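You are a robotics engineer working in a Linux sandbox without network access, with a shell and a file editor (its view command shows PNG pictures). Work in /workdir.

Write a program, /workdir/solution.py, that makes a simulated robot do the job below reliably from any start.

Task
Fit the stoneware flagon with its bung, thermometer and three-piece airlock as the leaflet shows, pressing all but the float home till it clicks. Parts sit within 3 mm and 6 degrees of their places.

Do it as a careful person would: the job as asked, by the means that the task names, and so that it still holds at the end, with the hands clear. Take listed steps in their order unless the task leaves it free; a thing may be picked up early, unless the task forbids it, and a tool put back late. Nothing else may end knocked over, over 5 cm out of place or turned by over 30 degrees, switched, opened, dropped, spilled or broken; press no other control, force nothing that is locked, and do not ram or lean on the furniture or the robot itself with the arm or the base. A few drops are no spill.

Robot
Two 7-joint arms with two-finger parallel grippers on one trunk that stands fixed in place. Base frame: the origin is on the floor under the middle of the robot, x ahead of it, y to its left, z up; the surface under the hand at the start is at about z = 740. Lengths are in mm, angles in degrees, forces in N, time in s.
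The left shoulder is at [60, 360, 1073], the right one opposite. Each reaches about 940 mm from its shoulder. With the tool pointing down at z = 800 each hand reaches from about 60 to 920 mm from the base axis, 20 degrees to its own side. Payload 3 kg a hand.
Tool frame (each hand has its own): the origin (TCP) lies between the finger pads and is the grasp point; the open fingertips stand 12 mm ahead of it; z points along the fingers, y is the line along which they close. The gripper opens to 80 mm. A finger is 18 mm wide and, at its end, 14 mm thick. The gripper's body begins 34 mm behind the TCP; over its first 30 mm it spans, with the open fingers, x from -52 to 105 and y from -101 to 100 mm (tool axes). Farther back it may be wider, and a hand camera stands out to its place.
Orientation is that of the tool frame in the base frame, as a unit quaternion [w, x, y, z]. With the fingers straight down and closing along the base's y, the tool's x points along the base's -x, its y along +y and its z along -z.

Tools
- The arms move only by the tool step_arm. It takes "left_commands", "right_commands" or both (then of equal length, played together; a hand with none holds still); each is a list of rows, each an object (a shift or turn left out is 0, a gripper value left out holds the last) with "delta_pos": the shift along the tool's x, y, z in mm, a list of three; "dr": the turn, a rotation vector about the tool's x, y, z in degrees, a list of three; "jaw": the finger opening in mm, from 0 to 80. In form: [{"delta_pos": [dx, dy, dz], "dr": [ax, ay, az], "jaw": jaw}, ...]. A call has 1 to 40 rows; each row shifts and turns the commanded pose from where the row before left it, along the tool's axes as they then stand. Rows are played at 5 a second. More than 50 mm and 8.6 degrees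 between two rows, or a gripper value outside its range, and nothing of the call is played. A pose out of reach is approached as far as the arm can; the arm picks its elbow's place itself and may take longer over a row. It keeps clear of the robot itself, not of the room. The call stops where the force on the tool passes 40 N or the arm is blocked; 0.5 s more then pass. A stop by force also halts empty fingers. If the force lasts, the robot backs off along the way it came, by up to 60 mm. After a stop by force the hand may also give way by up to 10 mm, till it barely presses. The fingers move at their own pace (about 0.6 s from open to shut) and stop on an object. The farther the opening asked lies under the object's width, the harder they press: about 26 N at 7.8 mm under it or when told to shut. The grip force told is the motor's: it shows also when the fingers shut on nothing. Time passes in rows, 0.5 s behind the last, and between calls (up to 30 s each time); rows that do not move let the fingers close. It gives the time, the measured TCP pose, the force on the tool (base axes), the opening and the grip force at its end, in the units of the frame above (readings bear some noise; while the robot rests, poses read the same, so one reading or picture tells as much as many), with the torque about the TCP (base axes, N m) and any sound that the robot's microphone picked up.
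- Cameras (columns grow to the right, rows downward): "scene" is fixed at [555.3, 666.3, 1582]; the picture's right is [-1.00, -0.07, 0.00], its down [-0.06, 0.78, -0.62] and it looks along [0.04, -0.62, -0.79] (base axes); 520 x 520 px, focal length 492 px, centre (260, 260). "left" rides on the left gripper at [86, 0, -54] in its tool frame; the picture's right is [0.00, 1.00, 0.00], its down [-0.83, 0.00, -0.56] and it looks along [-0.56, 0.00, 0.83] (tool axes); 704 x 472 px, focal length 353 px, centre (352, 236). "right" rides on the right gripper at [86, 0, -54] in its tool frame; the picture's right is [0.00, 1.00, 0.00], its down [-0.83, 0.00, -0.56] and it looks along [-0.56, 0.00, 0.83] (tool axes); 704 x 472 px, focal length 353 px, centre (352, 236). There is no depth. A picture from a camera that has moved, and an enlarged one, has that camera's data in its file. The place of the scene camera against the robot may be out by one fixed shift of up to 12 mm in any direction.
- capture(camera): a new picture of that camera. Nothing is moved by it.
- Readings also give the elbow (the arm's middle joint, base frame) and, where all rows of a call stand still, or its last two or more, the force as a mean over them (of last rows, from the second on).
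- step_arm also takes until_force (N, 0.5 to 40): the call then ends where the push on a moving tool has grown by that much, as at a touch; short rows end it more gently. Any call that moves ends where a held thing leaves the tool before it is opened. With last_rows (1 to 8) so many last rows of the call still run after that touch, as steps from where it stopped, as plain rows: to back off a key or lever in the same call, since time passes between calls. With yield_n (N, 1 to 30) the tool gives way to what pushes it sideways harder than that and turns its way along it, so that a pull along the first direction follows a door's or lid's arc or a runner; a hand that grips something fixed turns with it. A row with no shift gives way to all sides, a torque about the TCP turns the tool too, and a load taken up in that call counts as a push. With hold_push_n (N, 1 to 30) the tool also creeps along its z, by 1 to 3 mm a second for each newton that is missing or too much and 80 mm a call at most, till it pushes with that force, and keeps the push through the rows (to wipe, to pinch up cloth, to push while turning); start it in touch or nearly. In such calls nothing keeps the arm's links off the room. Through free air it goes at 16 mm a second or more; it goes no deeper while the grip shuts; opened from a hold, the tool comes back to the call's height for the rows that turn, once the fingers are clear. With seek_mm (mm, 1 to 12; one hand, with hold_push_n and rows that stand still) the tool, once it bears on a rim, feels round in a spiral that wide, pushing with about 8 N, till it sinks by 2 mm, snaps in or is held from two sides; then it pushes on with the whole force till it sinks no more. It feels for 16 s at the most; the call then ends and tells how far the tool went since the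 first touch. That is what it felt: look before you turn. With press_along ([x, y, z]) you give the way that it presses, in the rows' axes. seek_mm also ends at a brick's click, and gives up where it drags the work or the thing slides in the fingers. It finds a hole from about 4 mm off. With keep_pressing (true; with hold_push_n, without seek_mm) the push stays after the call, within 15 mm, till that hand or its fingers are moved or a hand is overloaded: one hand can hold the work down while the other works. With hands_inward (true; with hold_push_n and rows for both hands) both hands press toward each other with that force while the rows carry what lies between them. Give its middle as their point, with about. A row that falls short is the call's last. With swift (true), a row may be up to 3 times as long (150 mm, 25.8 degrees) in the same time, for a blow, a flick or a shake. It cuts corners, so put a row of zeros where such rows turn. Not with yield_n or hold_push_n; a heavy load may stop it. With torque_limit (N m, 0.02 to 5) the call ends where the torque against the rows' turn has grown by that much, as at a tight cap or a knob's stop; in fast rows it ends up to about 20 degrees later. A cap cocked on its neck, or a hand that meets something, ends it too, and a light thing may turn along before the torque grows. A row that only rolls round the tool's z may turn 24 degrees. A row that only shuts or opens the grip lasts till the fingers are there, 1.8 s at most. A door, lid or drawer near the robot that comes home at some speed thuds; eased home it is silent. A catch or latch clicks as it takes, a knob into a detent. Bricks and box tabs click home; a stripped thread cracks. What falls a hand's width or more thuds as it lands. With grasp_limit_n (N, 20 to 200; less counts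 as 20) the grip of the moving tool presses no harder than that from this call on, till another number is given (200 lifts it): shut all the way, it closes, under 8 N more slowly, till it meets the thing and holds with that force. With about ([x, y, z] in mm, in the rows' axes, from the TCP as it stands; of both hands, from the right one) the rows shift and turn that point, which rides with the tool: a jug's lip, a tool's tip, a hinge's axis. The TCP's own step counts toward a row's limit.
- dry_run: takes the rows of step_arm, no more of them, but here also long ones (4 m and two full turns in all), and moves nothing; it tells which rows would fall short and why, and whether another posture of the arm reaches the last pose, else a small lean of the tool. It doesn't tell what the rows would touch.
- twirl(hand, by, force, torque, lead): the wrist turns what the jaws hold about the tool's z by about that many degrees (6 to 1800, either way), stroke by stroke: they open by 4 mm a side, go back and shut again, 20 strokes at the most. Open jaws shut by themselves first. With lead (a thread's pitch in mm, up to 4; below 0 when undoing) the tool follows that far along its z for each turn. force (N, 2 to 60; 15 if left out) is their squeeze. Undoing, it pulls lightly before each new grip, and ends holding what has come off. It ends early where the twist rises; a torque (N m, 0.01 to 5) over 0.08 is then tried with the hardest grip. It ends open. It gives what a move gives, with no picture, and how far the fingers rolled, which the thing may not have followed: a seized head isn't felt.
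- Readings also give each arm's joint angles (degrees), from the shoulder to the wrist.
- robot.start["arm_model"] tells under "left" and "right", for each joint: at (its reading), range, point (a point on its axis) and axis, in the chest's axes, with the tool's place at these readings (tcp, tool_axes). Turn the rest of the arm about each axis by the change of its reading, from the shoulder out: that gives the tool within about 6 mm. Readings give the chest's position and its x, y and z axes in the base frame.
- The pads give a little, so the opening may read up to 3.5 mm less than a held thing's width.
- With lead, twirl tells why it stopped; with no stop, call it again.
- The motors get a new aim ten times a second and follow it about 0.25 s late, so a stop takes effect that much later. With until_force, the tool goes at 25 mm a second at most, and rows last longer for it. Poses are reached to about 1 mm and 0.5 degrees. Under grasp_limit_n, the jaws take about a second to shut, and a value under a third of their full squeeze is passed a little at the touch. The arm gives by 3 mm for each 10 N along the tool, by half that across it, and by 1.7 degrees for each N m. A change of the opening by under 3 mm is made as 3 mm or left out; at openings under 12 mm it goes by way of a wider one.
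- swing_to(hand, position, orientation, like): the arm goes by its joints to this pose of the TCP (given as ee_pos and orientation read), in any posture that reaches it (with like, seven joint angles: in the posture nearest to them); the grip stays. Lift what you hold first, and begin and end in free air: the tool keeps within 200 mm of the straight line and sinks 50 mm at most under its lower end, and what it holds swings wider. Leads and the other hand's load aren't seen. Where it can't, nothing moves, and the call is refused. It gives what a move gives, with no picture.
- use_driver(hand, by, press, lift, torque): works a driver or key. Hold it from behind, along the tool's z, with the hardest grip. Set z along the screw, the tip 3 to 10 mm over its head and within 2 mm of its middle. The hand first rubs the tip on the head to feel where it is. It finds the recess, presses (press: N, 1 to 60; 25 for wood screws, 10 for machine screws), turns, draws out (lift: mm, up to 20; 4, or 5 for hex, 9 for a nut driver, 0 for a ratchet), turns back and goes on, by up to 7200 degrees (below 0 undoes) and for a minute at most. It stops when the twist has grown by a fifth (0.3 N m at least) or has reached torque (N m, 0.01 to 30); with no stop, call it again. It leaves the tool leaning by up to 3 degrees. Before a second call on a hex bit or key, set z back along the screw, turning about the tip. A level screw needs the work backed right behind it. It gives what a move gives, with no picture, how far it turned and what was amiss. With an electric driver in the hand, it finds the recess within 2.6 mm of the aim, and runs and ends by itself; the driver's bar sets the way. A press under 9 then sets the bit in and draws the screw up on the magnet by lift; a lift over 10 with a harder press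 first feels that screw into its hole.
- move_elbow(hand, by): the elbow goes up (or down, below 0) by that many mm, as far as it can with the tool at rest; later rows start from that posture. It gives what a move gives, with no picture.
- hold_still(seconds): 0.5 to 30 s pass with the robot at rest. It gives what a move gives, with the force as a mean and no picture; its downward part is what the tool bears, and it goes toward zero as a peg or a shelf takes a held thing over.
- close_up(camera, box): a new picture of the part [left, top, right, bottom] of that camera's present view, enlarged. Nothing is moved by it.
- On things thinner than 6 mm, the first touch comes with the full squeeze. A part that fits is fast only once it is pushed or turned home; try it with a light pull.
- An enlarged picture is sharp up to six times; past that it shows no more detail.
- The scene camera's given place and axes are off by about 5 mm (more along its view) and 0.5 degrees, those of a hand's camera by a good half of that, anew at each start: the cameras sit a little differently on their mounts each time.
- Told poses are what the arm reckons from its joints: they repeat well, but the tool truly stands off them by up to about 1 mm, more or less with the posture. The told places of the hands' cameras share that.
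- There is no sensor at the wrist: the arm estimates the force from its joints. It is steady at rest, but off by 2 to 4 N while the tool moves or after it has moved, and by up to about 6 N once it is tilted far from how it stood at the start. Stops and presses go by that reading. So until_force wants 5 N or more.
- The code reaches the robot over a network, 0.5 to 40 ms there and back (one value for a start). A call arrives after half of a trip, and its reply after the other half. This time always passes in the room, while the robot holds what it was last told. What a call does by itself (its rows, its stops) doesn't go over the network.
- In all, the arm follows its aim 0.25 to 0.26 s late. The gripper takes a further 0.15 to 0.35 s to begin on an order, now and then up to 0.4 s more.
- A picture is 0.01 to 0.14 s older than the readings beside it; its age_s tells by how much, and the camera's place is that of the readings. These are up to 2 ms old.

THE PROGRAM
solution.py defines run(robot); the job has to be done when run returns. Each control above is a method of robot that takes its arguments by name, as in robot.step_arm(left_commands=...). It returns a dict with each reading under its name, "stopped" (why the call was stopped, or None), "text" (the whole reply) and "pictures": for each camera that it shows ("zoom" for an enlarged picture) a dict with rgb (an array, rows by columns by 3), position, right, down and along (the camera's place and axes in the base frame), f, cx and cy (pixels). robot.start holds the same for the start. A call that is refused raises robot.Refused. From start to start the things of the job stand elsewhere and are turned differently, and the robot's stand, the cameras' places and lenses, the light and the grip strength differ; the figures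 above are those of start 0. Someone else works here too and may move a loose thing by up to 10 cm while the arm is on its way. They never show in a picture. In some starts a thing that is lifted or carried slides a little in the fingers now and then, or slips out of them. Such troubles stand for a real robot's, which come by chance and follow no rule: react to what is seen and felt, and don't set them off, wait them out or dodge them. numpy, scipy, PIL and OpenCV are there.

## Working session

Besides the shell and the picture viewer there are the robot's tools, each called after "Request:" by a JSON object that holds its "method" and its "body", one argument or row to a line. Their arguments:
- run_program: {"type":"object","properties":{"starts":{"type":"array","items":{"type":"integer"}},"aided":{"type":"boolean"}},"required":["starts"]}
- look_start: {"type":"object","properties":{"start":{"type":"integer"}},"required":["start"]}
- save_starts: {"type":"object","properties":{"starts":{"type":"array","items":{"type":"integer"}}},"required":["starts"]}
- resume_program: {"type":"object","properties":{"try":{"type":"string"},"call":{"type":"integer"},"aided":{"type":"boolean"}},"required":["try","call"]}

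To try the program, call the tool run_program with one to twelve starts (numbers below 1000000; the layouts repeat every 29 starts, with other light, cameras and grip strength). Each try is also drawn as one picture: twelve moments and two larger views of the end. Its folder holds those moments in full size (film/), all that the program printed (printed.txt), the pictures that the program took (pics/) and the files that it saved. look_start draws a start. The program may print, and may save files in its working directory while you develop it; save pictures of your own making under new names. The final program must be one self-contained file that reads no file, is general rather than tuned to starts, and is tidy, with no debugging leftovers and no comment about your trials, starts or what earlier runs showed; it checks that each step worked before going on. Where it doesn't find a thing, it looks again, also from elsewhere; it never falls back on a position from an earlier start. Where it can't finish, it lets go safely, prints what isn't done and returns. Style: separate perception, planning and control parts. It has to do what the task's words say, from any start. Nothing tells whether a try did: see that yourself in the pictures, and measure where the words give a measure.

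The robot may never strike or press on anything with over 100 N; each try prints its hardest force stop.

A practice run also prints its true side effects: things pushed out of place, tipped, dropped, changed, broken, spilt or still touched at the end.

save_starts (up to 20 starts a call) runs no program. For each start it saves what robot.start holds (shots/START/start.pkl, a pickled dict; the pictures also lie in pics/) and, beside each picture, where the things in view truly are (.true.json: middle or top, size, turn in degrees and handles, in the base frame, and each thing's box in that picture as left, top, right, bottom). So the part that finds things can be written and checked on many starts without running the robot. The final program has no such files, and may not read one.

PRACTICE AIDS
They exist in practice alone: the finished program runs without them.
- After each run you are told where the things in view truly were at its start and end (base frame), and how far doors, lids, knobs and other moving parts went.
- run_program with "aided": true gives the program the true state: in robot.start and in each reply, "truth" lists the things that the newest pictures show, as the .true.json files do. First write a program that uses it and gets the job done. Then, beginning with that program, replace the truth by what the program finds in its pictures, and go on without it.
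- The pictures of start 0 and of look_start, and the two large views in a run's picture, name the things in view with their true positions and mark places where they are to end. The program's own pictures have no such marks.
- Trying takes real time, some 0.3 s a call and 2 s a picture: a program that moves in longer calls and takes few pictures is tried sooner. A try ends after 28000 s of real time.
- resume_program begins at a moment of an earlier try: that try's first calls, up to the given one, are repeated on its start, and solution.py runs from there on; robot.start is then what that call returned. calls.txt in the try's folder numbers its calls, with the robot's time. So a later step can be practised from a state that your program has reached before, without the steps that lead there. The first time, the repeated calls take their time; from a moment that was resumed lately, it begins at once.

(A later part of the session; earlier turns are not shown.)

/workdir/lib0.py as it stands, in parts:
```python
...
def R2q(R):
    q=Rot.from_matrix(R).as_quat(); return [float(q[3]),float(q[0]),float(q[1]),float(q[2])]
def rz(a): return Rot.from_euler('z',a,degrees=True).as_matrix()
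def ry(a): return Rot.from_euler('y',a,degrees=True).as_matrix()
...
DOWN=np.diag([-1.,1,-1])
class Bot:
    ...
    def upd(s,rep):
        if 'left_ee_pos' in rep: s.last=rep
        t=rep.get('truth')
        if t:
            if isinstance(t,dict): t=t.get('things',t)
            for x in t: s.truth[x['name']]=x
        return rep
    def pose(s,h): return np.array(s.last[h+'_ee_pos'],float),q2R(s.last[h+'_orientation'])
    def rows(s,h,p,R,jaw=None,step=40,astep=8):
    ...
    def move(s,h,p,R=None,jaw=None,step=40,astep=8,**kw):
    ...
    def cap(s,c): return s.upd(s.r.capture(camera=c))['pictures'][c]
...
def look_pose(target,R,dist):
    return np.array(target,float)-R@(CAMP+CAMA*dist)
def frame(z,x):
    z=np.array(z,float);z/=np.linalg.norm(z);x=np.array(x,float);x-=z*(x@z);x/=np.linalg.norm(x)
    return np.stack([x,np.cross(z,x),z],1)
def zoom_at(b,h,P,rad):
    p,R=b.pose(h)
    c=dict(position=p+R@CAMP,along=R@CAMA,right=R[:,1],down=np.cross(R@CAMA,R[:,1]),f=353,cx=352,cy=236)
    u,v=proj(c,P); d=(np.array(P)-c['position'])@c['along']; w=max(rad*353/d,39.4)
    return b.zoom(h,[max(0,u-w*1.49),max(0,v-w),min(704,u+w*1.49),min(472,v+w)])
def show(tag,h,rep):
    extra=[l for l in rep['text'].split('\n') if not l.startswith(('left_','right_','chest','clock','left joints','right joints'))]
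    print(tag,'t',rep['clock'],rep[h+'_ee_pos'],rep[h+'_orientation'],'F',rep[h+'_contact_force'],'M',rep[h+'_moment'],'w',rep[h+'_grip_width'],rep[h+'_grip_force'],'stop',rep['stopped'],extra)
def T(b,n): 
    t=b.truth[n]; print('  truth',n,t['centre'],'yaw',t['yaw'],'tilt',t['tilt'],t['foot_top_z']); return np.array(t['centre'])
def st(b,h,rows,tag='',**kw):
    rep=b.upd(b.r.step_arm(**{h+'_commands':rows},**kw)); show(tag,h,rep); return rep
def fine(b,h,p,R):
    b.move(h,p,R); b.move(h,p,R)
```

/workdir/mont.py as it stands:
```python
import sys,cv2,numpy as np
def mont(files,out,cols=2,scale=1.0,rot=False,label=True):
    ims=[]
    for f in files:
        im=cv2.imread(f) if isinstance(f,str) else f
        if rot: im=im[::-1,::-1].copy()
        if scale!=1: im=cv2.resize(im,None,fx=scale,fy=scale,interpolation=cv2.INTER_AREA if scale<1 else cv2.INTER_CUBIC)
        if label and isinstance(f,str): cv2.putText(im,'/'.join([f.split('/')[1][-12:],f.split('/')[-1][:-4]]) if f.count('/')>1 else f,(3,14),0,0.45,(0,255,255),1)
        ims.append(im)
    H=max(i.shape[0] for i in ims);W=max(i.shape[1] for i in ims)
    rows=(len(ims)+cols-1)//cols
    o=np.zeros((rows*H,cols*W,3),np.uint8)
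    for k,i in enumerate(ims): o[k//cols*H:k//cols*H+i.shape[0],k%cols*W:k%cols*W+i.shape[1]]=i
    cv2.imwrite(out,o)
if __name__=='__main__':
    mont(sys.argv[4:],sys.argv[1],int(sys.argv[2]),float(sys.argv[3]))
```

Request:
{"method": "run_program", "body": {
  "starts": [0],
  "aided": true
}}

```text
start 0: the program ran to its end; ended at 36 s after 38 calls; force stops 0; side effects: none; picture: runs/006_start0/film.png
truly, at the start (base frame, mm): stoneware flagon middle [636.0, -10.0, 799.0], turned -31.0 degrees; airlock float middle [776.0, -110.0, 759.0], turned -88.0 degrees; two-hole bung middle [518.0, 187.0, 755.0], turned 42.0 degrees; thermometer middle [788.0, -262.0, 800.0], turned -120.0 degrees; airlock cup middle [668.0, -186.0, 756.0], turned 139.0 degrees; airlock cap middle [629.0, 372.0, 747.0], turned 54.0 degrees; oak block middle [806.0, -230.0, 758.0], turned -120.0 degrees
truly, at the end (base frame, mm): stoneware flagon middle [636.0, -10.0, 799.0], turned -31.0 degrees; airlock float middle [776.0, -110.0, 759.0], turned -88.0 degrees; two-hole bung middle [636.0, -10.0, 857.0], turned 45.0 degrees; thermometer middle [788.0, -262.0, 800.0], turned -120.0 degrees; airlock cup middle [668.0, -186.0, 756.0], turned 139.0 degrees; airlock cap middle [629.0, 372.0, 747.0], turned 54.0 degrees
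-0.001] F [0.0, 1.3, 1.2] M [-0.13, 0.08, 0.17] w 51.0 25.8 stop None []
move left [518. 187. 920.] err [-0.3  0.6 -0.2] ang 0.3 F [-1.8, 1.6, -1.3] w 51.0 stop None t 17.0
move left [636. -10. 895.] err [ 0.9 -0.6  0.6] ang 0.51 F [-2.9, 2.4, -1.7] w 53.6 stop None t 18.7
move left [636. -10. 895.] err [0.5 0.6 0.5] ang 0.4 F [-2.2, 1.3, -1.3] w 55.9 stop None t 19.4
  truth two-hole bung [636.0, -10.0, 882.0] yaw 45.0 tilt 0 [866.0, 897.0]
down t 21.9 [636.1, -9.6, 872.6] [-0.001, 0.409, 0.913, -0.002] F [-0.2, 2.0, 0.7] M [-0.33, 0.08, 0.24] w 56.3 26.5 stop stopped in row 9 (left hand): the force on the tool changed by as much as was asked; the commanded pose now lies on the row's line, as far along as the tool got ["stopped in row 9 (left hand): the force on the tool changed by as much as was asked; the commanded pose now lies on the row's line, as far along as the tool got"]
  truth two-hole bung [636.0, -10.0, 858.0] yaw 45.0 tilt 0 [843.0, 874.0]
push10 t 23.4 [636.6, -10.1, 872.3] [0.0, 0.409, 0.913, -0.001] F [-2.9, 4.0, 9.9] M [-0.29, 0.15, 0.23] w 56.3 26.2 stop None []
  truth two-hole bung [637.0, -10.0, 858.0] yaw 45.0 tilt 0 [843.0, 873.0]
push15 t 24.9 [636.8, -9.9, 872.1] [0.001, 0.409, 0.912, -0.001] F [-3.8, 3.7, 15.1] M [-0.28, 0.18, 0.26] w 56.3 26.7 stop None []
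  truth two-hole bung [637.0, -10.0, 858.0] yaw 45.0 tilt 0 [843.0, 873.0]
push20 t 26.4 [636.1, -9.7, 871.1] [0.003, 0.409, 0.913, -0.002] F [-5.7, 4.3, 17.2] M [-0.35, 0.03, 0.29] w 56.3 26.3 stop None ['heard: snap']
  truth two-hole bung [636.0, -10.0, 857.0] yaw 45.0 tilt 0 [842.0, 872.0]
push25 t 28.0 [636.3, -9.9, 870.4] [0.004, 0.41, 0.912, -0.003] F [-8.3, 6.4, 24.0] M [-0.35, 0.03, 0.41] w 56.3 26.4 stop None []
  truth two-hole bung [636.0, -10.0, 857.0] yaw 45.0 tilt 0 [842.0, 872.0]
push30 t 29.5 [636.4, -9.9, 870.4] [0.004, 0.41, 0.912, -0.002] F [-10.4, 7.8, 29.7] M [-0.3, 0.09, 0.42] w 56.3 26.3 stop None []
  truth two-hole bung [636.0, -10.0, 857.0] yaw 45.0 tilt 0 [842.0, 872.0]
open t 31.7 [636.3, -9.9, 870.3] [0.003, 0.41, 0.912, -0.001] F [-0.1, 2.2, 0.7] M [-0.39, 0.0, 0.45] w 80.1 0.0 stop None []
move left [636. -10. 950.] err [  0.    0.  -16.1] ang 0.25 F [-2.0, 1.2, 0.0] w 80.1 stop None t 32.6
  truth two-hole bung [636.0, -10.0, 857.0] yaw 45.0 tilt 0 [842.0, 872.0]
  truth stoneware flagon [636.0, -10.0, 799.0] yaw -31.0 tilt 0 [740.0, 858.0]
move left [ 450.  400. 1100.] err [-1.8 -0.5  2.4] ang 0.23 F [-0.3, -1.3, 0.5] w 80.1 stop None t 35.5
```

```bash
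cd /workdir; d=$(ls -d runs/* | tail -1); head -24 $d/printed.txt; tail -1 $d/calls.txt; python3 mont.py v/a.png 4 0.6 $d/pics/*zoom.png
```

```text
(30, 0, 0) t 1.3 [442.3, 207.5, 1117.8] [0.0, 0.0, 1.0, 0.0] F [-0.1, 1.4, 0.2] M [-0.12, 0.19, 0.24] w 80.1 0.1 stop None []
(0, 30, 0) t 2.0 [441.9, 237.1, 1117.8] [0.0, 0.0, 1.0, -0.001] F [-0.7, -0.5, 0.1] M [0.09, -0.08, 0.22] w 80.1 0.0 stop None []
(0, 0, 30) t 2.7 [442.0, 237.9, 1087.4] [-0.001, -0.001, 1.0, 0.0] F [-1.5, -0.5, 2.2] M [-0.1, -0.1, 0.27] w 80.1 0.1 stop None []
(-20, -20, -20) t 3.5 [462.2, 216.9, 1107.6] [-0.001, 0.0, 1.0, 0.0] F [-0.6, 1.8, 0.0] M [-0.33, -0.01, 0.05] w 80.1 0.1 stop None []
(0, 0, 0) t 4.3 [462.2, 217.3, 1107.7] [0.0, 0.0, 1.0, 0.0] F [-0.5, 1.7, 0.1] M [-0.34, 0.01, -0.01] w 80.1 0.0 stop None []
(0.5, 0, 0) t 5.0 [462.2, 217.3, 1107.7] [0.0, 0.0, 1.0, 0.0] F [-0.4, 1.7, 0.2] M [-0.34, 0.01, 0.0] w 80.1 0.1 stop None []
(0.5, 0, 0) t 5.7 [461.2, 217.6, 1107.6] [0.0, -0.001, 1.0, 0.0] F [0.1, 1.5, -0.1] M [-0.25, 0.13, 0.19] w 80.1 0.0 stop None []
(-0.5, 0, 0) t 6.4 [461.2, 217.6, 1107.6] [0.0, -0.001, 1.0, 0.0] F [0.0, 1.4, 0.1] M [-0.25, 0.11, 0.2] w 80.1 0.1 stop None []
(-0.5, 0, 0) t 7.1 [462.1, 217.5, 1107.6] [0.0, -0.001, 1.0, 0.0] F [-0.5, 1.7, 0.2] M [-0.45, -0.01, 0.16] w 80.1 0.1 stop None []
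(0, 0, 0) t 7.8 [462.0, 217.5, 1107.7] [0.0, -0.001, 1.0, 0.0] F [-0.4, 1.5, 0.1] M [-0.43, -0.01, 0.16] w 80.1 0.1 stop None []
move right [ 450. -400. 1100.] err [1.5 0.7 0.2] ang 0.0 F [-0.9, 0.1, -1.1] w 80.1 stop None t 10.3
  truth two-hole bung [518.0, 187.0, 755.0] yaw 42.0 tilt 0 [740.0, 770.0]
  truth stoneware flagon [636.0, -10.0, 799.0] yaw -31.0 tilt 0 [740.0, 858.0]
move left [518. 187. 850.] err [ 0.1 -0.4  0.5] ang 0.26 F [-2.1, 0.6, -0.2] w 80.1 stop None t 12.2
move left [518.  187.  768.5] err [ 0.5  0.4 -0.3] ang 0.19 F [-1.3, 1.1, 2.2] w 80.1 stop None t 13.3
move left [518.  187.  768.5] err [-0.7 -0.6  0. ] ang 0.19 F [-0.1, 1.4, 1.5] w 80.1 stop None t 14.1
close t 15.7 [517.3, 186.5, 768.5] [0.0, 0.408, 0.913, -0.001] F [0.0, 1.3, 1.2] M [-0.13, 0.08, 0.17] w 51.0 25.8 stop None []
move left [518. 187. 920.] err [-0.3  0.6 -0.2] ang 0.3 F [-1.8, 1.6, -1.3] w 51.0 stop None t 17.0
move left [636. -10. 895.] err [ 0.9 -0.6  0.6] ang 0.51 F [-2.9, 2.4, -1.7] w 53.6 stop None t 18.7
move left [636. -10. 895.] err [0.5 0.6 0.5] ang 0.4 F [-2.2, 1.3, -1.3] w 55.9 stop None t 19.4
  truth two-hole bung [636.0, -10.0, 882.0] yaw 45.0 tilt 0 [866.0, 897.0]
down t 21.9 [636.1, -9.6, 872.6] [-0.001, 0.409, 0.913, -0.002] F [-0.2, 2.0, 0.7] M [-0.33, 0.08, 0.24] w 56.3 26.5 stop stopped in row 9 (left hand): the force on the tool changed by as much as was asked; the commanded pose now lies on the row's line, as far along as the tool got ["stopped in row 9 (left hand): the force on the tool changed by as much as was asked; the commanded pose now lies on the row's line, as far along as the tool got"]
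  truth two-hole bung [636.0, -10.0, 858.0] yaw 45.0 tilt 0 [843.0, 874.0]
push10 t 23.4 [636.6, -10.1, 872.3] [0.0, 0.409, 0.913, -0.001] F [-2.9, 4.0, 9.9] M [-0.29, 0.15, 0.23] w 56.3 26.2 stop None []
38 35.5 s step_arm
```

View /workdir/v/a.png

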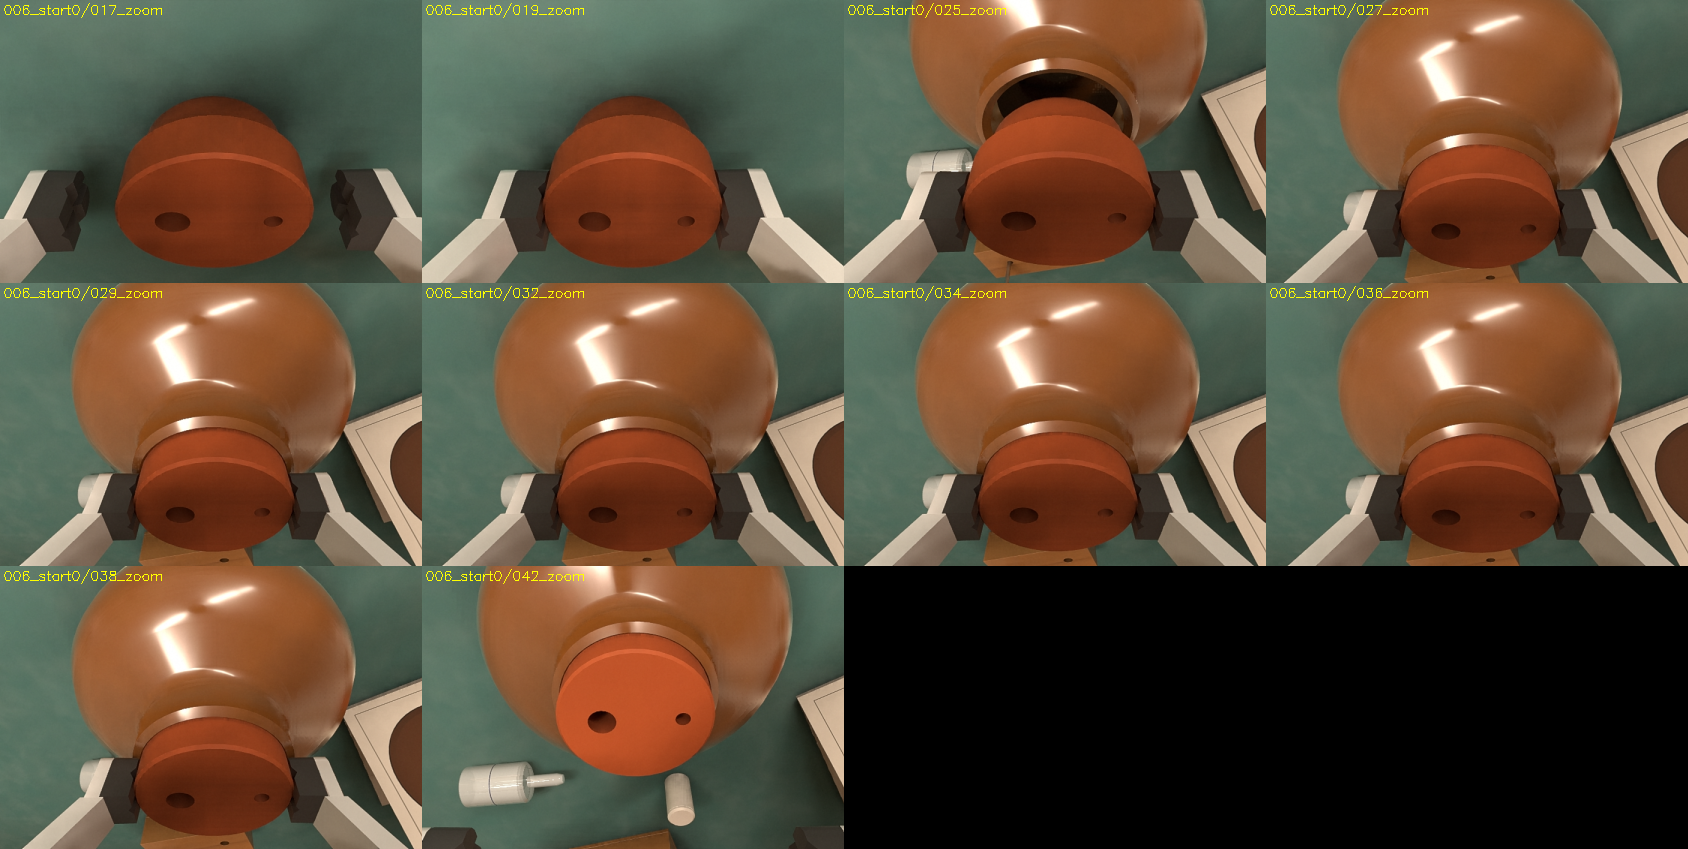

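```bash
cd /workdir; cat > ex5.py <<'EOF'
def run(robot):
    b=Bot(robot); h='right'
    b.cap('scene')
    f=T(b,'two-hole bung'); yaw=np.radians(b.truth['two-hole bung']['yaw']); e=np.array([np.cos(yaw),np.sin(yaw),0])
    t=T(b,'thermometer')
    R=DOWN
    b.move(h,[t[0],t[1],950],R,jaw=40)
    fine(b,h,[t[0]+0.5,t[1],838],R)
    zoom_at(b,h,[t[0],t[1],810],60)
    st(b,h,[{'jaw':0}],'close')
    zoom_at(b,h,[t[0],t[1],810],60);T(b,'thermometer')
    b.move(h,[t[0],t[1],890],R,step=10)
    zoom_at(b,h,[t[0],t[1],840],60);T(b,'thermometer')
    b.move(h,[t[0],t[1],1000],R)
    s=f+17.5*e
    b.move(h,[s[0],s[1],1000],R)
    fine(b,h,[s[0],s[1],872+94+4],R)
    b.cap(h); zoom_at(b,h,[s[0],s[1],900],50);tt=T(b,'thermometer')
    zoom_at(b,h,[s[0],s[1],872],20)
    st(b,h,[{'delta_pos':[0,0,2]}]*8,'down',until_force=6)
    zoom_at(b,h,[s[0],s[1],872],20);tt=T(b,'thermometer')
    if b.pose(h)[0][2]>872+94-6:
        st(b,h,[{}]*3,'seek',hold_push_n=8,seek_mm=4)
        zoom_at(b,h,[s[0],s[1],872],20);tt=T(b,'thermometer')
    st(b,h,[{'delta_pos':[0,0,4]}]*20,'down',until_force=6)
    zoom_at(b,h,[s[0],s[1],880],40);tt=T(b,'thermometer')
    for n in (8,12,16,20,25):
        r=st(b,h,[{}]*5,'push%d'%n,hold_push_n=n)
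        if 'heard' in r['text']: break
    zoom_at(b,h,[s[0],s[1],880],40);tt=T(b,'thermometer')
    st(b,h,[{'jaw':40}],'open')
    b.move(h,[s[0],s[1],980],R)
    zoom_at(b,h,[s[0],s[1],880],50);tt=T(b,'thermometer');T(b,'two-hole bung')
    # cup
    c=T(b,'airlock cup'); y=np.radians(b.truth['airlock cup']['yaw']); a=np.array([-np.sin(y),np.cos(y),0])
    R=frame([0,0,-1],a)
    g=c+a*20
    b.move(h,[g[0],g[1],980],R,jaw=60)
    fine(b,h,[g[0],g[1],758],R)
    zoom_at(b,h,c,60)
    st(b,h,[{'jaw':0}],'close')
    zoom_at(b,h,c,60);T(b,'airlock cup')
    b.move(h,[g[0],g[1],950],R)
    zoom_at(b,h,b.pose(h)[0]-a*20,60);T(b,'airlock cup')
    big=f-12*e
    R2=frame(e,[0,0,1])
    print(robot.dry_run(right_commands=b.rows(h,np.array([big[0],big[1],960]),R2,step=4000,astep=360))['text'])
    rep=b.upd(robot.swing_to(hand=h,position=[big[0]-50,big[1]-50,1000],orientation=R2q(R2)));show('swing',h,rep);print(rep['right_joint angles'])
    b.move(h,[big[0],big[1],960],R2)
    b.cap(h);b.cap('scene');T(b,'airlock cup')
EOF
cat lib0.py ex5.py > solution.py
```

```text
(no output)
```

Request:
{"method": "resume_program", "body": {
  "try": "006_start0",
  "call": 38,
  "aided": true
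}}

```text
start 0: the program ran to its end; ended at 76 s after 40 calls; force stops 0; side effects: hb airlock is still touched; picture: runs/007_start0/film.png
truly, at the start (base frame, mm): stoneware flagon middle [636.0, -10.0, 799.0], turned -31.0 degrees; airlock float middle [776.0, -110.0, 759.0], turned -88.0 degrees; two-hole bung middle [518.0, 187.0, 755.0], turned 42.0 degrees; thermometer middle [788.0, -262.0, 800.0], turned -120.0 degrees; airlock cup middle [668.0, -186.0, 756.0], turned 139.0 degrees; airlock cap middle [629.0, 372.0, 747.0], turned 54.0 degrees; oak block middle [806.0, -230.0, 758.0], turned -120.0 degrees
truly, at the end (base frame, mm): stoneware flagon middle [636.0, -10.0, 799.0], turned -31.0 degrees; airlock float middle [776.0, -110.0, 759.0], turned -88.0 degrees; two-hole bung middle [636.0, -10.0, 857.0], turned 45.0 degrees; thermometer middle [648.0, 2.0, 863.0], turned -122.0 degrees; airlock cup middle [629.0, -18.0, 940.0], turned -121.0 degrees; airlock cap middle [629.0, 372.0, 747.0], turned 54.0 degrees; oak block middle [806.0, -230.0, 758.0], turned -120.0 degrees; leaflet middle [930.0, 182.0, 873.0], turned -107.0 degrees
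ch as was asked; the commanded pose now lies on the row's line, as far along as the tool got ["stopped in row 15 (right hand): the force on the tool changed by as much as was asked; the commanded pose now lies on the row's line, as far along as the tool got"]
  truth thermometer [648.0, 2.0, 864.0] yaw -121.0 tilt 0 [807.0, 920.0]
push8 t 56.1 [648.8, 2.4, 901.1] [0.002, 0.0, 1.0, 0.0] F [-0.9, -1.2, 7.6] M [-0.14, 0.11, -0.1] w 11.7 25.7 stop None []
push12 t 57.6 [648.9, 2.5, 901.1] [0.002, 0.0, 1.0, 0.0] F [-1.7, -1.9, 11.1] M [-0.16, 0.15, -0.1] w 11.7 26.1 stop None []
push16 t 59.1 [649.1, 2.0, 900.4] [0.001, 0.0, 1.0, 0.001] F [-3.9, -3.2, 15.5] M [-0.13, 0.15, -0.04] w 11.7 26.1 stop None ['heard: snap']
  truth thermometer [648.0, 2.0, 863.0] yaw -122.0 tilt 0 [806.0, 919.0]
open t 60.7 [649.1, 2.0, 900.3] [0.001, 0.0, 1.0, 0.001] F [-1.5, 0.7, -0.8] M [-0.12, -0.06, -0.07] w 39.8 0.1 stop None []
move right [648.4   2.4 980. ] err [-0.5  0.  -8.7] ang 0.51 F [0.0, -2.7, -1.7] w 39.8 stop None t 61.6
  truth thermometer [648.0, 2.0, 863.0] yaw -122.0 tilt 0 [806.0, 919.0]
  truth two-hole bung [636.0, -10.0, 857.0] yaw 45.0 tilt 0 [842.0, 872.0]
  truth airlock cup [668.0, -186.0, 756.0] yaw 139.0 tilt 90 [737.0, 776.0]
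move right [ 654.9 -201.1  980. ] err [-0.1  0.2 -1.7] ang 0.42 F [-1.5, 0.4, -0.1] w 59.8 stop None t 63.6
move right [ 654.9 -201.1  758. ] err [-1.  -0.5 -0.1] ang 0.42 F [-0.1, -0.5, 0.6] w 59.8 stop None t 65.5
move right [ 654.9 -201.1  758. ] err [-0.4  0.5  0.3] ang 0.48 F [0.1, -0.7, 0.6] w 59.8 stop None t 66.2
close t 67.5 [654.4, -200.5, 758.2] [0.001, -0.415, 0.91, -0.004] F [-0.3, -0.7, 0.1] M [-0.11, -0.17, -0.08] w 30.9 25.8 stop None []
  truth airlock cup [667.0, -186.0, 756.0] yaw 139.0 tilt 90 [736.0, 775.0]
move right [ 654.9 -201.1  950. ] err [ 0.2 -0.7  1.4] ang 0.52 F [-1.0, -0.9, -2.0] w 30.9 stop None t 69.1
  truth airlock cup [668.0, -187.0, 949.0] yaw 140.0 tilt 90 [930.0, 968.0]
right hand would fall short: row 1 (row 1: joint 5 at its end (1 is at the shoulder); short by 41.0 mm and 39.0 degrees; another posture of the arm reaches the last pose)
swing t 74.7 [577.7, -68.3, 1000.7] [-0.272, 0.653, 0.273, 0.652] F [-1.2, 0.0, -2.6] M [0.03, -0.65, -0.04] w 30.9 25.5 stop None []
[-50.3, 29.2, 73.0, 138.7, 150.7, 49.4, -10.2]
move right [627.5 -18.5 960. ] err [ 0.2 -1.  -0.4] ang 0.13 F [0.1, -2.4, -1.7] w 30.9 stop None t 75.8
  truth airlock cup [629.0, -18.0, 940.0] yaw -121.0 tilt 1 [900.0, 979.0]
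```

```bash
cd /workdir; d=$(ls -d runs/* | tail -1); echo $d; head -30 $d/printed.txt | cut -c1-330; tail -1 $d/calls.txt; python3 mont.py v/a.png 4 0.6 $(ls $d/pics/*zoom.png | tail -12) $(ls $d/pics/*right.png | tail -1) $(ls $d/pics/*scene.png | tail -1)
```

```text
runs/007_start0
  truth two-hole bung [636.0, -10.0, 857.0] yaw 45.0 tilt 0 [842.0, 872.0]
  truth thermometer [788.0, -262.0, 800.0] yaw -120.0 tilt 2 [744.0, 857.0]
move right [ 788. -262.  950.] err [-1.3 -1.3  0.7] ang 0.0 F [0.1, -0.3, -0.5] w 40.0 stop None t 38.8
move right [ 788.5 -262.   838. ] err [-0.4 -0.1 -1.1] ang 0.0 F [0.4, 0.4, 0.0] w 40.0 stop None t 40.7
move right [ 788.5 -262.   838. ] err [-0.3 -0.1  0.2] ang 0.0 F [0.3, 0.0, 0.1] w 40.0 stop None t 41.4
close t 42.5 [788.2, -262.1, 838.2] [0.0, 0.0, 1.0, 0.0] F [0.3, 0.1, 0.1] M [-0.03, 0.04, 0.1] w 11.9 25.6 stop None []
  truth thermometer [788.0, -261.0, 801.0] yaw -121.0 tilt 1 [744.0, 857.0]
move right [ 788. -262.  890.] err [ 0.7  0.3 -0.1] ang 0.11 F [-0.4, -0.3, -2.1] w 11.9 stop None t 44.2
  truth thermometer [788.0, -261.0, 852.0] yaw -121.0 tilt 1 [796.0, 909.0]
move right [ 788. -262. 1000.] err [-0.5  0.1 -0.1] ang 0.11 F [-1.1, -0.4, -0.5] w 11.9 stop None t 45.4
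move right [ 648.4    2.4 1000. ] err [1.5 0.2 0.8] ang 0.16 F [-0.3, 0.3, 1.1] w 11.7 stop None t 47.5
move right [648.4   2.4 970. ] err [-0.8 -0.1  0. ] ang 0.16 F [-0.7, 0.1, 0.9] w 11.7 stop None t 48.2
move right [648.4   2.4 970. ] err [ 0.3 -0.2 -0.8] ang 0.11 F [-0.8, -0.7, -1.3] w 11.7 stop None t 48.9
  truth thermometer [648.0, 3.0, 931.0] yaw -121.0 tilt 1 [875.0, 988.0]
down t 51.1 [648.4, 2.1, 953.5] [0.0, 0.0, 1.0, 0.0] F [-0.7, -1.1, 1.5] M [0.12, -0.09, 0.15] w 11.7 25.9 stop None []
  truth thermometer [648.0, 3.0, 916.0] yaw -121.0 tilt 1 [859.0, 972.0]
down t 54.5 [648.6, 2.2, 901.3] [0.0, 0.0, 1.0, 0.0] F [-0.4, 0.0, -0.4] M [-0.11, 0.1, -0.05] w 11.7 25.9 stop stopped in row 15 (right hand): the force on the tool changed by as much as was asked; the commanded pose now lies on the row's line, as far along as the tool got ["stopped in row 15 (right hand): the force on the tool
  truth thermometer [648.0, 2.0, 864.0] yaw -121.0 tilt 0 [807.0, 920.0]
push8 t 56.1 [648.8, 2.4, 901.1] [0.002, 0.0, 1.0, 0.0] F [-0.9, -1.2, 7.6] M [-0.14, 0.11, -0.1] w 11.7 25.7 stop None []
push12 t 57.6 [648.9, 2.5, 901.1] [0.002, 0.0, 1.0, 0.0] F [-1.7, -1.9, 11.1] M [-0.16, 0.15, -0.1] w 11.7 26.1 stop None []
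push16 t 59.1 [649.1, 2.0, 900.4] [0.001, 0.0, 1.0, 0.001] F [-3.9, -3.2, 15.5] M [-0.13, 0.15, -0.04] w 11.7 26.1 stop None ['heard: snap']
  truth thermometer [648.0, 2.0, 863.0] yaw -122.0 tilt 0 [806.0, 919.0]
open t 60.7 [649.1, 2.0, 900.3] [0.001, 0.0, 1.0, 0.001] F [-1.5, 0.7, -0.8] M [-0.12, -0.06, -0.07] w 39.8 0.1 stop None []
move right [648.4   2.4 980. ] err [-0.5  0.  -8.7] ang 0.51 F [0.0, -2.7, -1.7] w 39.8 stop None t 61.6
  truth thermometer [648.0, 2.0, 863.0] yaw -122.0 tilt 0 [806.0, 919.0]
  truth two-hole bung [636.0, -10.0, 857.0] yaw 45.0 tilt 0 [842.0, 872.0]
  truth airlock cup [668.0, -186.0, 756.0] yaw 139.0 tilt 90 [737.0, 776.0]
move right [ 654.9 -201.1  980. ] err [-0.1  0.2 -1.7] ang 0.42 F [-1.5, 0.4, -0.1] w 59.8 stop None t 63.6
move right [ 654.9 -201.1  758. ] err [-1.  -0.5 -0.1] ang 0.42 F [-0.1, -0.5, 0.6] w 59.8 stop None t 65.5
move right [ 654.9 -201.1  758. ] err [-0.4  0.5  0.3] ang 0.48 F [0.1, -0.7, 0.6] w 59.8 stop None t 66.2
78 75.9 s capture
```

View /workdir/v/a.png

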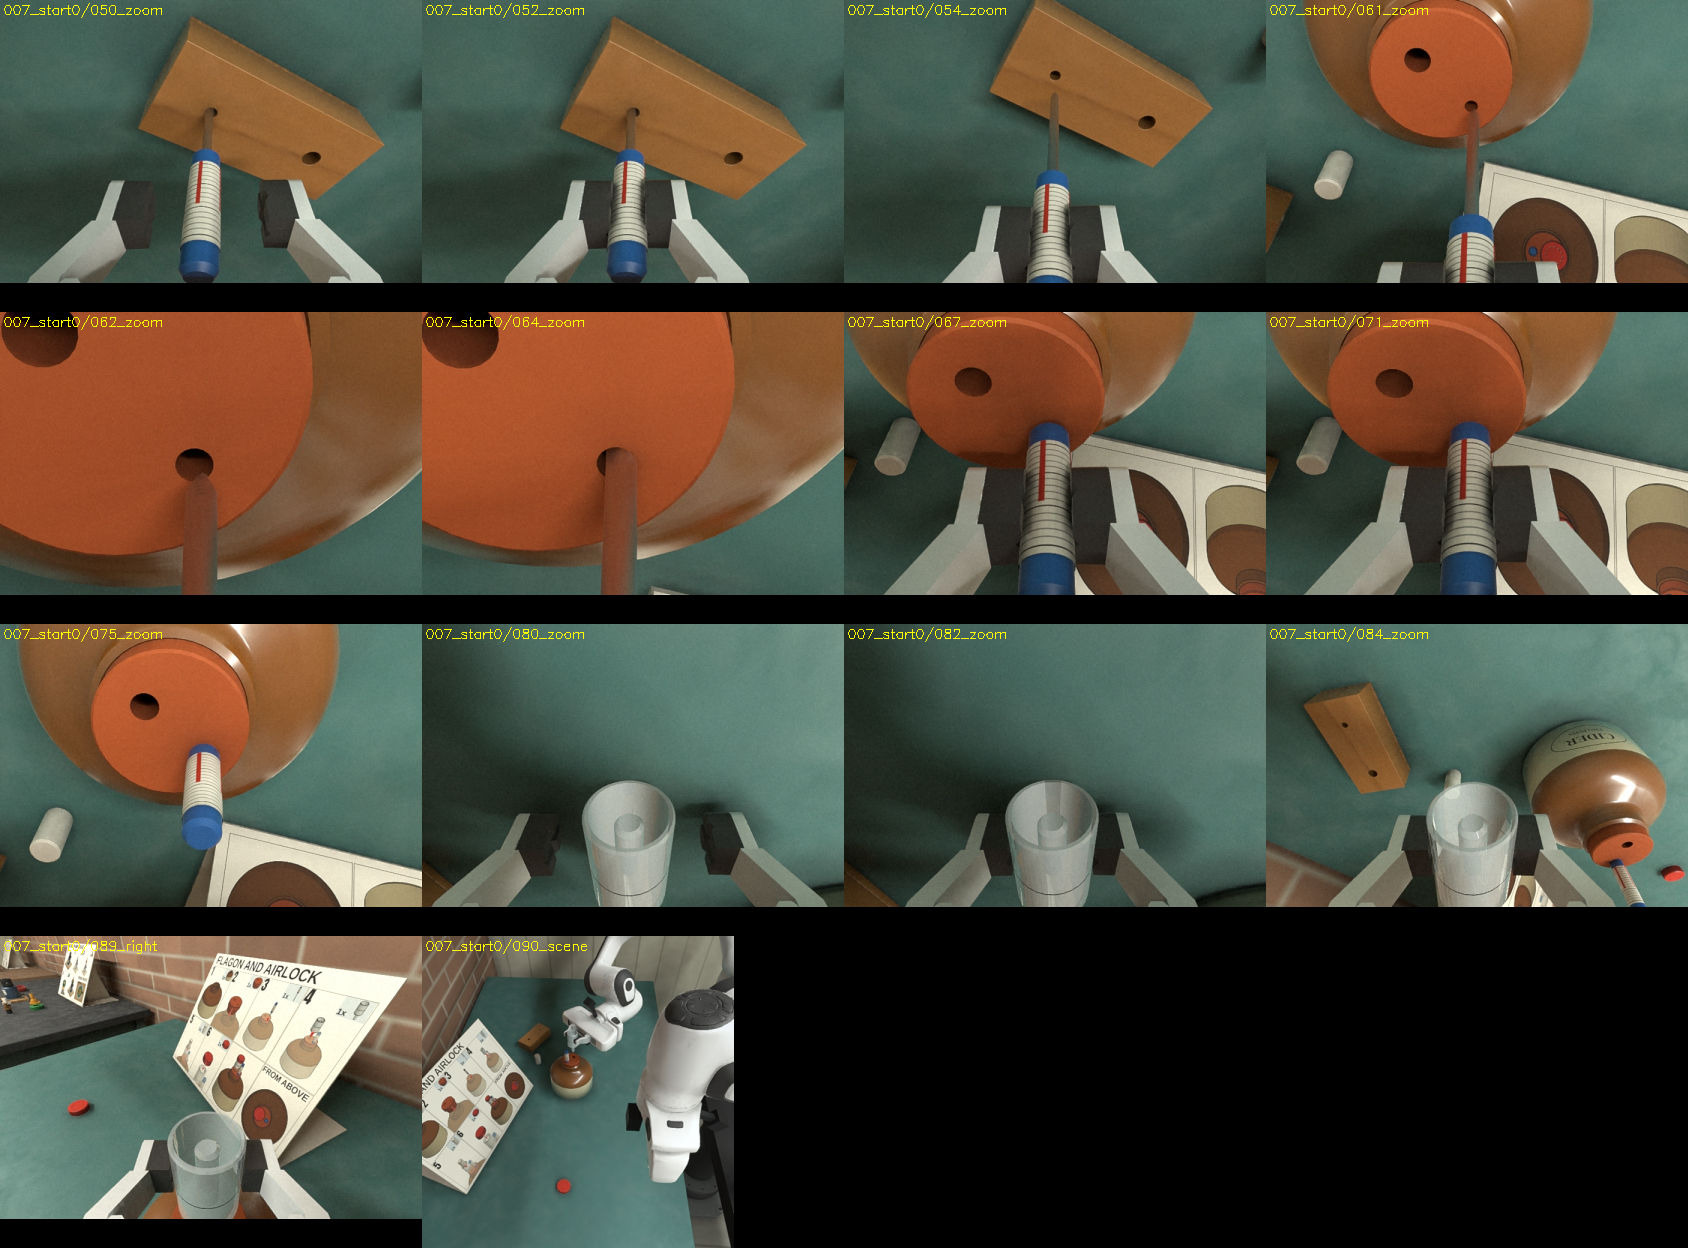

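```bash
cd /workdir; sed -i "s/'stop',rep\['stopped'\],extra)/'stop',(rep['stopped'] or '')[:60],[e[:260] for e in extra if not e.startswith('stopped')])/" lib0.py; cat > ex6.py <<'EOF'
def run(robot):
    b=Bot(robot); h='right'
    b.cap('scene')
    f=T(b,'two-hole bung'); yaw=np.radians(b.truth['two-hole bung']['yaw']); e=np.array([np.cos(yaw),np.sin(yaw),0])
    big=f-12*e; R2=frame(e,[0,0,1]); c=T(b,'airlock cup')
    off=b.pose(h)[0]-c; print(off)
    Rl=rz(-70)@ry(-25)@DOWN
    b.move('left',look_pose([big[0],big[1],885],Rl,260),Rl)
    fine(b,h,np.array([big[0],big[1],872+39+3])+off,R2)
    b.cap('left');zoom_at(b,'left',[big[0],big[1],895],50);T(b,'airlock cup')
    st(b,h,[{'delta_pos':[-3,0,0]}]*15,'down',until_force=6)
    zoom_at(b,'left',[big[0],big[1],895],50);T(b,'airlock cup')
    for n in (8,12,16,20,25,30):
        r=st(b,h,[{}]*5,'push%d'%n,hold_push_n=n,press_along=[-1,0,0])
        if 'heard' in r['text']: break
    zoom_at(b,'left',[big[0],big[1],895],50);T(b,'airlock cup')
    st(b,h,[{'jaw':60}],'open')
    st(b,h,[{'delta_pos':[0,0,-20]}]*3,'back')
    zoom_at(b,'left',[big[0],big[1],895],50);T(b,'airlock cup')
    b.move('left',[450,400,1100],DOWN)
    b.move(h,b.pose(h)[0]+[0,0,100])
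    t=T(b,'airlock float')
    R=rz(-10)@DOWN
    rep=b.upd(robot.swing_to(hand=h,position=[t[0],t[1],1000],orientation=R2q(R),like=[5,3,4,107,0,70,10]));show('swing',h,rep)
    b.move(h,[t[0],t[1],850],R,jaw=45)
    fine(b,h,[t[0],t[1],778+3],R)
    st(b,h,[{'jaw':0}],'close')
    zoom_at(b,h,t,40);T(b,'airlock float')
    b.move(h,[t[0],t[1],1010],R)
    R=rz(45)@DOWN
    b.move(h,[big[0],big[1],1010],R)
    fine(b,h,[big[0],big[1],922+41+4],R)
    zoom_at(b,h,[big[0],big[1],930],40);T(b,'airlock float')
    st(b,h,[{'delta_pos':[0,0,3]}]*15,'down',until_force=5)
    zoom_at(b,h,[big[0],big[1],920],40);T(b,'airlock float')
    st(b,h,[{'jaw':40}],'open')
    zoom_at(b,h,[big[0],big[1],920],40);T(b,'airlock float')
    b.move(h,[big[0],big[1],1000],R)
    zoom_at(b,h,[big[0],big[1],910],40);T(b,'airlock float')
    b.move(h,[450,-400,1100],DOWN)
    h='left'
    t=T(b,'airlock cap');R=DOWN
    b.move(h,[t[0],t[1],850],R,jaw=60)
    fine(b,h,[t[0],t[1],754.5],R)
    st(b,h,[{'jaw':0}],'close')
    zoom_at(b,h,t,40);T(b,'airlock cap')
    b.move(h,[t[0],t[1],1000],R)
    R=rz(45)@DOWN
    b.move(h,[big[0],big[1],1000],R)
    fine(b,h,[big[0],big[1],922+14.5+5],R)
    zoom_at(b,h,[big[0],big[1],920],40);T(b,'airlock cap')
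    st(b,h,[{'delta_pos':[0,0,2]}]*15,'down',until_force=6)
    zoom_at(b,h,[big[0],big[1],920],40);T(b,'airlock cap')
    for n in (8,12,16,20,25,30):
        r=st(b,h,[{}]*5,'push%d'%n,hold_push_n=n)
        if 'heard' in r['text']: break
    st(b,h,[{'jaw':60}],'open')
    b.move(h,[big[0],big[1],1000],R)
    zoom_at(b,h,[big[0],big[1],910],50)
    for n in b.truth: T(b,n)
EOF
cat lib0.py ex6.py > solution.py
```

```text
(no output)
```

Request:
{"method": "resume_program", "body": {
  "try": "007_start0",
  "call": 78,
  "aided": true
}}

```text
start 0: the program ran to its end; ended at 149 s after 59 calls; force stops 0; side effects: none; picture: runs/008_start0/film.png
truly, at the start (base frame, mm): stoneware flagon middle [636.0, -10.0, 799.0], turned -31.0 degrees; airlock float middle [776.0, -110.0, 759.0], turned -88.0 degrees; two-hole bung middle [518.0, 187.0, 755.0], turned 42.0 degrees; thermometer middle [788.0, -262.0, 800.0], turned -120.0 degrees; airlock cup middle [668.0, -186.0, 756.0], turned 139.0 degrees; airlock cap middle [629.0, 372.0, 747.0], turned 54.0 degrees; oak block middle [806.0, -230.0, 758.0], turned -120.0 degrees
truly, at the end (base frame, mm): stoneware flagon middle [636.0, -10.0, 799.0], turned -31.0 degrees; airlock float middle [627.0, -18.0, 891.0], turned -33.0 degrees; two-hole bung middle [636.0, -10.0, 857.0], turned 45.0 degrees; thermometer middle [648.0, 2.0, 863.0], turned -122.0 degrees; airlock cup middle [474.0, -65.0, 756.0], turned -115.0 degrees; airlock cap middle [629.0, -20.0, 907.0], turned 99.0 degrees; oak block middle [806.0, -230.0, 758.0], turned -120.0 degrees; leaflet middle [930.0, 182.0, 873.0], turned -107.0 degrees
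001] F [-1.3, 1.3, 0.0] M [-0.18, -0.15, 0.24] w 36.7 26.3 stop  []
  truth airlock cap [628.0, 372.0, 747.0] yaw 54.0 tilt 0 [740.0, 753.0]
move left [ 629.  372. 1000.] err [-1.1  1.4 -0.4] ang 0.53 F [-0.8, 0.5, -0.3] w 36.7 stop None t 129.8
move left [ 627.5  -18.5 1000. ] err [ 0.6 -1.  -1.6] ang 0.45 F [-0.5, 0.8, 0.0] w 36.7 stop None t 132.4
move left [627.5 -18.5 941.5] err [-0.7  1.   0.8] ang 0.66 F [-0.9, 2.0, 0.7] w 36.7 stop None t 133.3
move left [627.5 -18.5 941.5] err [ 1.1  0.1 -0.5] ang 0.28 F [-1.2, 2.5, -0.6] w 36.7 stop None t 134.0
  truth airlock cap [628.0, -19.0, 933.0] yaw 99.0 tilt 0 [926.0, 939.0]
down t 137.7 [627.9, -18.4, 914.5] [0.001, -0.381, 0.925, 0.001] F [0.2, 1.1, 1.9] M [-0.25, 0.11, 0.28] w 36.7 25.7 stop stopped in row 15 (left hand): the force on the tool changed []
  truth airlock cap [628.0, -19.0, 906.0] yaw 99.0 tilt 0 [900.0, 913.0]
push8 t 139.3 [628.3, -18.7, 914.4] [0.0, -0.381, 0.925, 0.0] F [-1.1, 2.3, 7.1] M [-0.24, 0.17, 0.27] w 36.7 26.6 stop  []
push12 t 140.8 [628.9, -19.1, 914.6] [0.0, -0.381, 0.925, 0.0] F [-2.5, 3.0, 12.2] M [-0.21, 0.21, 0.27] w 36.7 26.1 stop  []
push16 t 142.3 [629.0, -19.1, 914.6] [0.001, -0.381, 0.925, -0.001] F [-1.3, 2.0, 16.7] M [-0.18, 0.23, 0.27] w 36.7 25.7 stop  []
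push20 t 143.8 [629.0, -19.1, 914.5] [0.001, -0.381, 0.925, -0.001] F [-2.5, 2.8, 20.0] M [-0.16, 0.23, 0.29] w 36.7 26.0 stop  []
push25 t 145.3 [629.1, -19.2, 914.4] [0.003, -0.381, 0.925, -0.002] F [-4.0, 3.9, 23.8] M [-0.17, 0.19, 0.3] w 36.7 26.3 stop  []
push30 t 146.8 [629.0, -19.1, 909.2] [0.003, -0.382, 0.924, -0.002] F [-5.1, 3.8, 24.5] M [0.06, 0.01, 0.3] w 37.1 26.2 stop  []
open t 148.3 [629.9, -19.0, 908.8] [0.002, -0.381, 0.925, -0.002] F [-0.9, 1.9, 0.8] M [-0.41, 0.06, 0.21] w 59.8 0.0 stop  []
move left [ 627.5  -18.5 1000. ] err [ -1.1   0.1 -13.1] ang 0.27 F [-0.5, 2.8, 0.7] w 59.8 stop None t 149.4
  truth stoneware flagon [636.0, -10.0, 799.0] yaw -31.0 tilt 0 [740.0, 858.0]
  truth airlock float [627.0, -18.0, 891.0] yaw -33.0 tilt 0 [872.0, 910.0]
  truth two-hole bung [636.0, -10.0, 857.0] yaw 45.0 tilt 0 [842.0, 872.0]
  truth thermometer [648.0, 2.0, 863.0] yaw -122.0 tilt 0 [806.0, 919.0]
  truth airlock cup [474.0, -65.0, 756.0] yaw -115.0 tilt 90 [734.0, 778.0]
  truth airlock cap [629.0, -20.0, 907.0] yaw 99.0 tilt 0 [900.0, 913.0]
  truth oak block [806.0, -230.0, 758.0] yaw -120.0 tilt 0 [740.0, 776.0]
  truth leaflet [930.0, 182.0, 873.0] yaw -107.0 tilt 0 [740.0, 1005.0]
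```

```bash
cd /workdir; d=$(ls -d runs/* | tail -1); echo $d; grep -v ^move $d/printed.txt | head -32 | cut -c1-230; tail -1 $d/calls.txt; python3 mont.py v/a.png 4 0.6 $(ls $d/pics/*zoom.png | tail -13) $(ls $d/pics/*left.png | tail -1)
```

```text
runs/008_start0
  truth two-hole bung [636.0, -10.0, 857.0] yaw 45.0 tilt 0 [842.0, 872.0]
  truth airlock cup [657.0, 11.0, 947.0] yaw -103.0 tilt 55 [908.0, 986.0]
[-29.2 -29.5  12.3]
  truth airlock cup [631.0, -14.0, 929.0] yaw -68.0 tilt 80 [902.0, 956.0]
down t 83.7 [598.7, -47.2, 881.6] [-0.271, 0.653, 0.271, 0.653] F [-1.4, -1.4, 0.2] M [0.03, -0.29, 0.17] w 30.3 26.3 stop  []
  truth airlock cup [627.0, -18.0, 909.0] yaw 6.0 tilt 122 [870.0, 948.0]
push8 t 85.3 [598.5, -48.0, 872.8] [-0.271, 0.653, 0.271, 0.653] F [-2.0, -2.4, 1.1] M [-0.03, -0.34, 0.18] w 30.3 26.1 stop  []
push12 t 86.8 [597.6, -48.7, 866.9] [-0.271, 0.651, 0.269, 0.656] F [-4.6, -4.9, 5.6] M [0.08, -0.52, 0.14] w 30.4 25.7 stop  []
push16 t 88.3 [597.7, -48.6, 856.5] [-0.27, 0.652, 0.27, 0.655] F [-3.9, -2.4, 3.2] M [0.08, -0.36, 0.05] w 30.4 25.9 stop  []
push20 t 89.6 [598.0, -48.5, 848.4] [-0.27, 0.653, 0.27, 0.654] F [-2.3, -1.8, -0.5] M [0.11, -0.28, -0.05] w 0.0 18.9 stop stopped in row 5 (right hand): the held thing left the tool; []
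push25 t 91.1 [598.3, -49.2, 846.4] [-0.272, 0.648, 0.268, 0.659] F [-6.6, -7.7, 26.1] M [0.11, -0.45, -0.08] w 0.0 18.3 stop  []
push30 t 92.6 [598.0, -49.3, 846.3] [-0.272, 0.646, 0.268, 0.661] F [-8.1, -9.8, 32.1] M [0.14, -0.52, 0.02] w 0.0 18.4 stop  []
  truth airlock cup [474.0, -65.0, 756.0] yaw -115.0 tilt 90 [734.0, 778.0]
open t 94.9 [598.8, -49.3, 846.8] [-0.273, 0.645, 0.266, 0.663] F [0.0, -2.6, -1.3] M [0.04, -0.53, 0.14] w 59.8 0.1 stop  []
back t 96.0 [555.6, -90.9, 835.8] [-0.269, 0.653, 0.27, 0.654] F [0.0, 1.0, -0.5] M [-0.07, -0.27, -0.07] w 59.8 0.0 stop  []
  truth airlock cup [474.0, -65.0, 756.0] yaw -115.0 tilt 90 [734.0, 778.0]
  truth airlock float [776.0, -110.0, 759.0] yaw -88.0 tilt 0 [740.0, 778.0]
swing t 103.9 [776.2, -110.3, 1000.3] [0.001, 0.087, 0.996, -0.001] F [-0.3, -1.2, -2.1] M [-0.01, -0.14, -0.16] w 59.8 0.1 stop  []
close t 108.6 [775.7, -110.1, 780.8] [0.0, 0.087, 0.996, -0.001] F [-0.3, -0.4, -0.8] M [0.02, 0.06, -0.1] w 20.1 26.1 stop  []
  truth airlock float [776.0, -110.0, 759.0] yaw -88.0 tilt 0 [740.0, 778.0]
  truth airlock float [628.0, -18.0, 946.0] yaw -33.0 tilt 0 [927.0, 965.0]
down t 117.6 [627.1, -18.2, 922.2] [-0.003, -0.383, 0.924, 0.001] F [0.0, 0.7, 0.8] M [-0.29, 0.14, 0.02] w 20.1 26.2 stop  []
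  truth airlock float [627.0, -18.0, 901.0] yaw -33.0 tilt 0 [881.0, 920.0]
open t 118.5 [627.1, -18.2, 922.3] [-0.003, -0.383, 0.924, 0.001] F [0.0, 0.7, 0.8] M [-0.29, 0.15, 0.03] w 40.0 0.1 stop  []
  truth airlock float [627.0, -18.0, 891.0] yaw -32.0 tilt 0 [872.0, 910.0]
  truth airlock float [627.0, -18.0, 891.0] yaw -32.0 tilt 0 [872.0, 910.0]
  truth airlock cap [629.0, 372.0, 747.0] yaw 54.0 tilt 0 [740.0, 753.0]
close t 127.8 [628.8, 372.1, 754.8] [-0.001, 0.002, 1.0, 0.001] F [-1.3, 1.3, 0.0] M [-0.18, -0.15, 0.24] w 36.7 26.3 stop  []
  truth airlock cap [628.0, 372.0, 747.0] yaw 54.0 tilt 0 [740.0, 753.0]
  truth airlock cap [628.0, -19.0, 933.0] yaw 99.0 tilt 0 [926.0, 939.0]
down t 137.7 [627.9, -18.4, 914.5] [0.001, -0.381, 0.925, 0.001] F [0.2, 1.1, 1.9] M [-0.25, 0.11, 0.28] w 36.7 25.7 stop stopped in row 15 (left hand): the force on the tool changed []
  truth airlock cap [628.0, -19.0, 906.0] yaw 99.0 tilt 0 [900.0, 913.0]
137 149.4 s close_up
```

```bash
cd /workdir; d=runs/008_start0; ls $d/pics/*.png | xargs -n1 basename | tr '\n' ' '; sed -n 66,84p $d/calls.txt; echo; sed -n 66,84p runs/007_start0/calls.txt
```

```text
093_scene.png 094_scene.png 098_left.png 099_zoom.png 102_zoom.png 110_zoom.png 114_zoom.png 123_zoom.png 129_zoom.png 132_zoom.png 134_zoom.png 136_zoom.png 143_zoom.png 149_zoom.png 151_zoom.png 162_zoom.png 66 63.6 s step_arm
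67 65.5 s step_arm
68 66.2 s step_arm
69 66.2 s close_up
70 67.5 s step_arm
71 67.5 s close_up
72 69.1 s step_arm
73 69.1 s close_up
74 69.1 s dry_run
75 74.7 s swing_to
76 75.8 s step_arm
77 75.8 s capture
78 75.9 s capture
79 75.9 s capture
80 78.4 s step_arm
81 79.5 s step_arm
82 80.2 s step_arm
83 80.2 s capture
84 80.2 s close_up

66 63.6 s step_arm
67 65.5 s step_arm
68 66.2 s step_arm
69 66.2 s close_up
70 67.5 s step_arm
71 67.5 s close_up
72 69.1 s step_arm
73 69.1 s close_up
74 69.1 s dry_run
75 74.7 s swing_to
76 75.8 s step_arm
77 75.8 s capture
78 75.9 s capture
```

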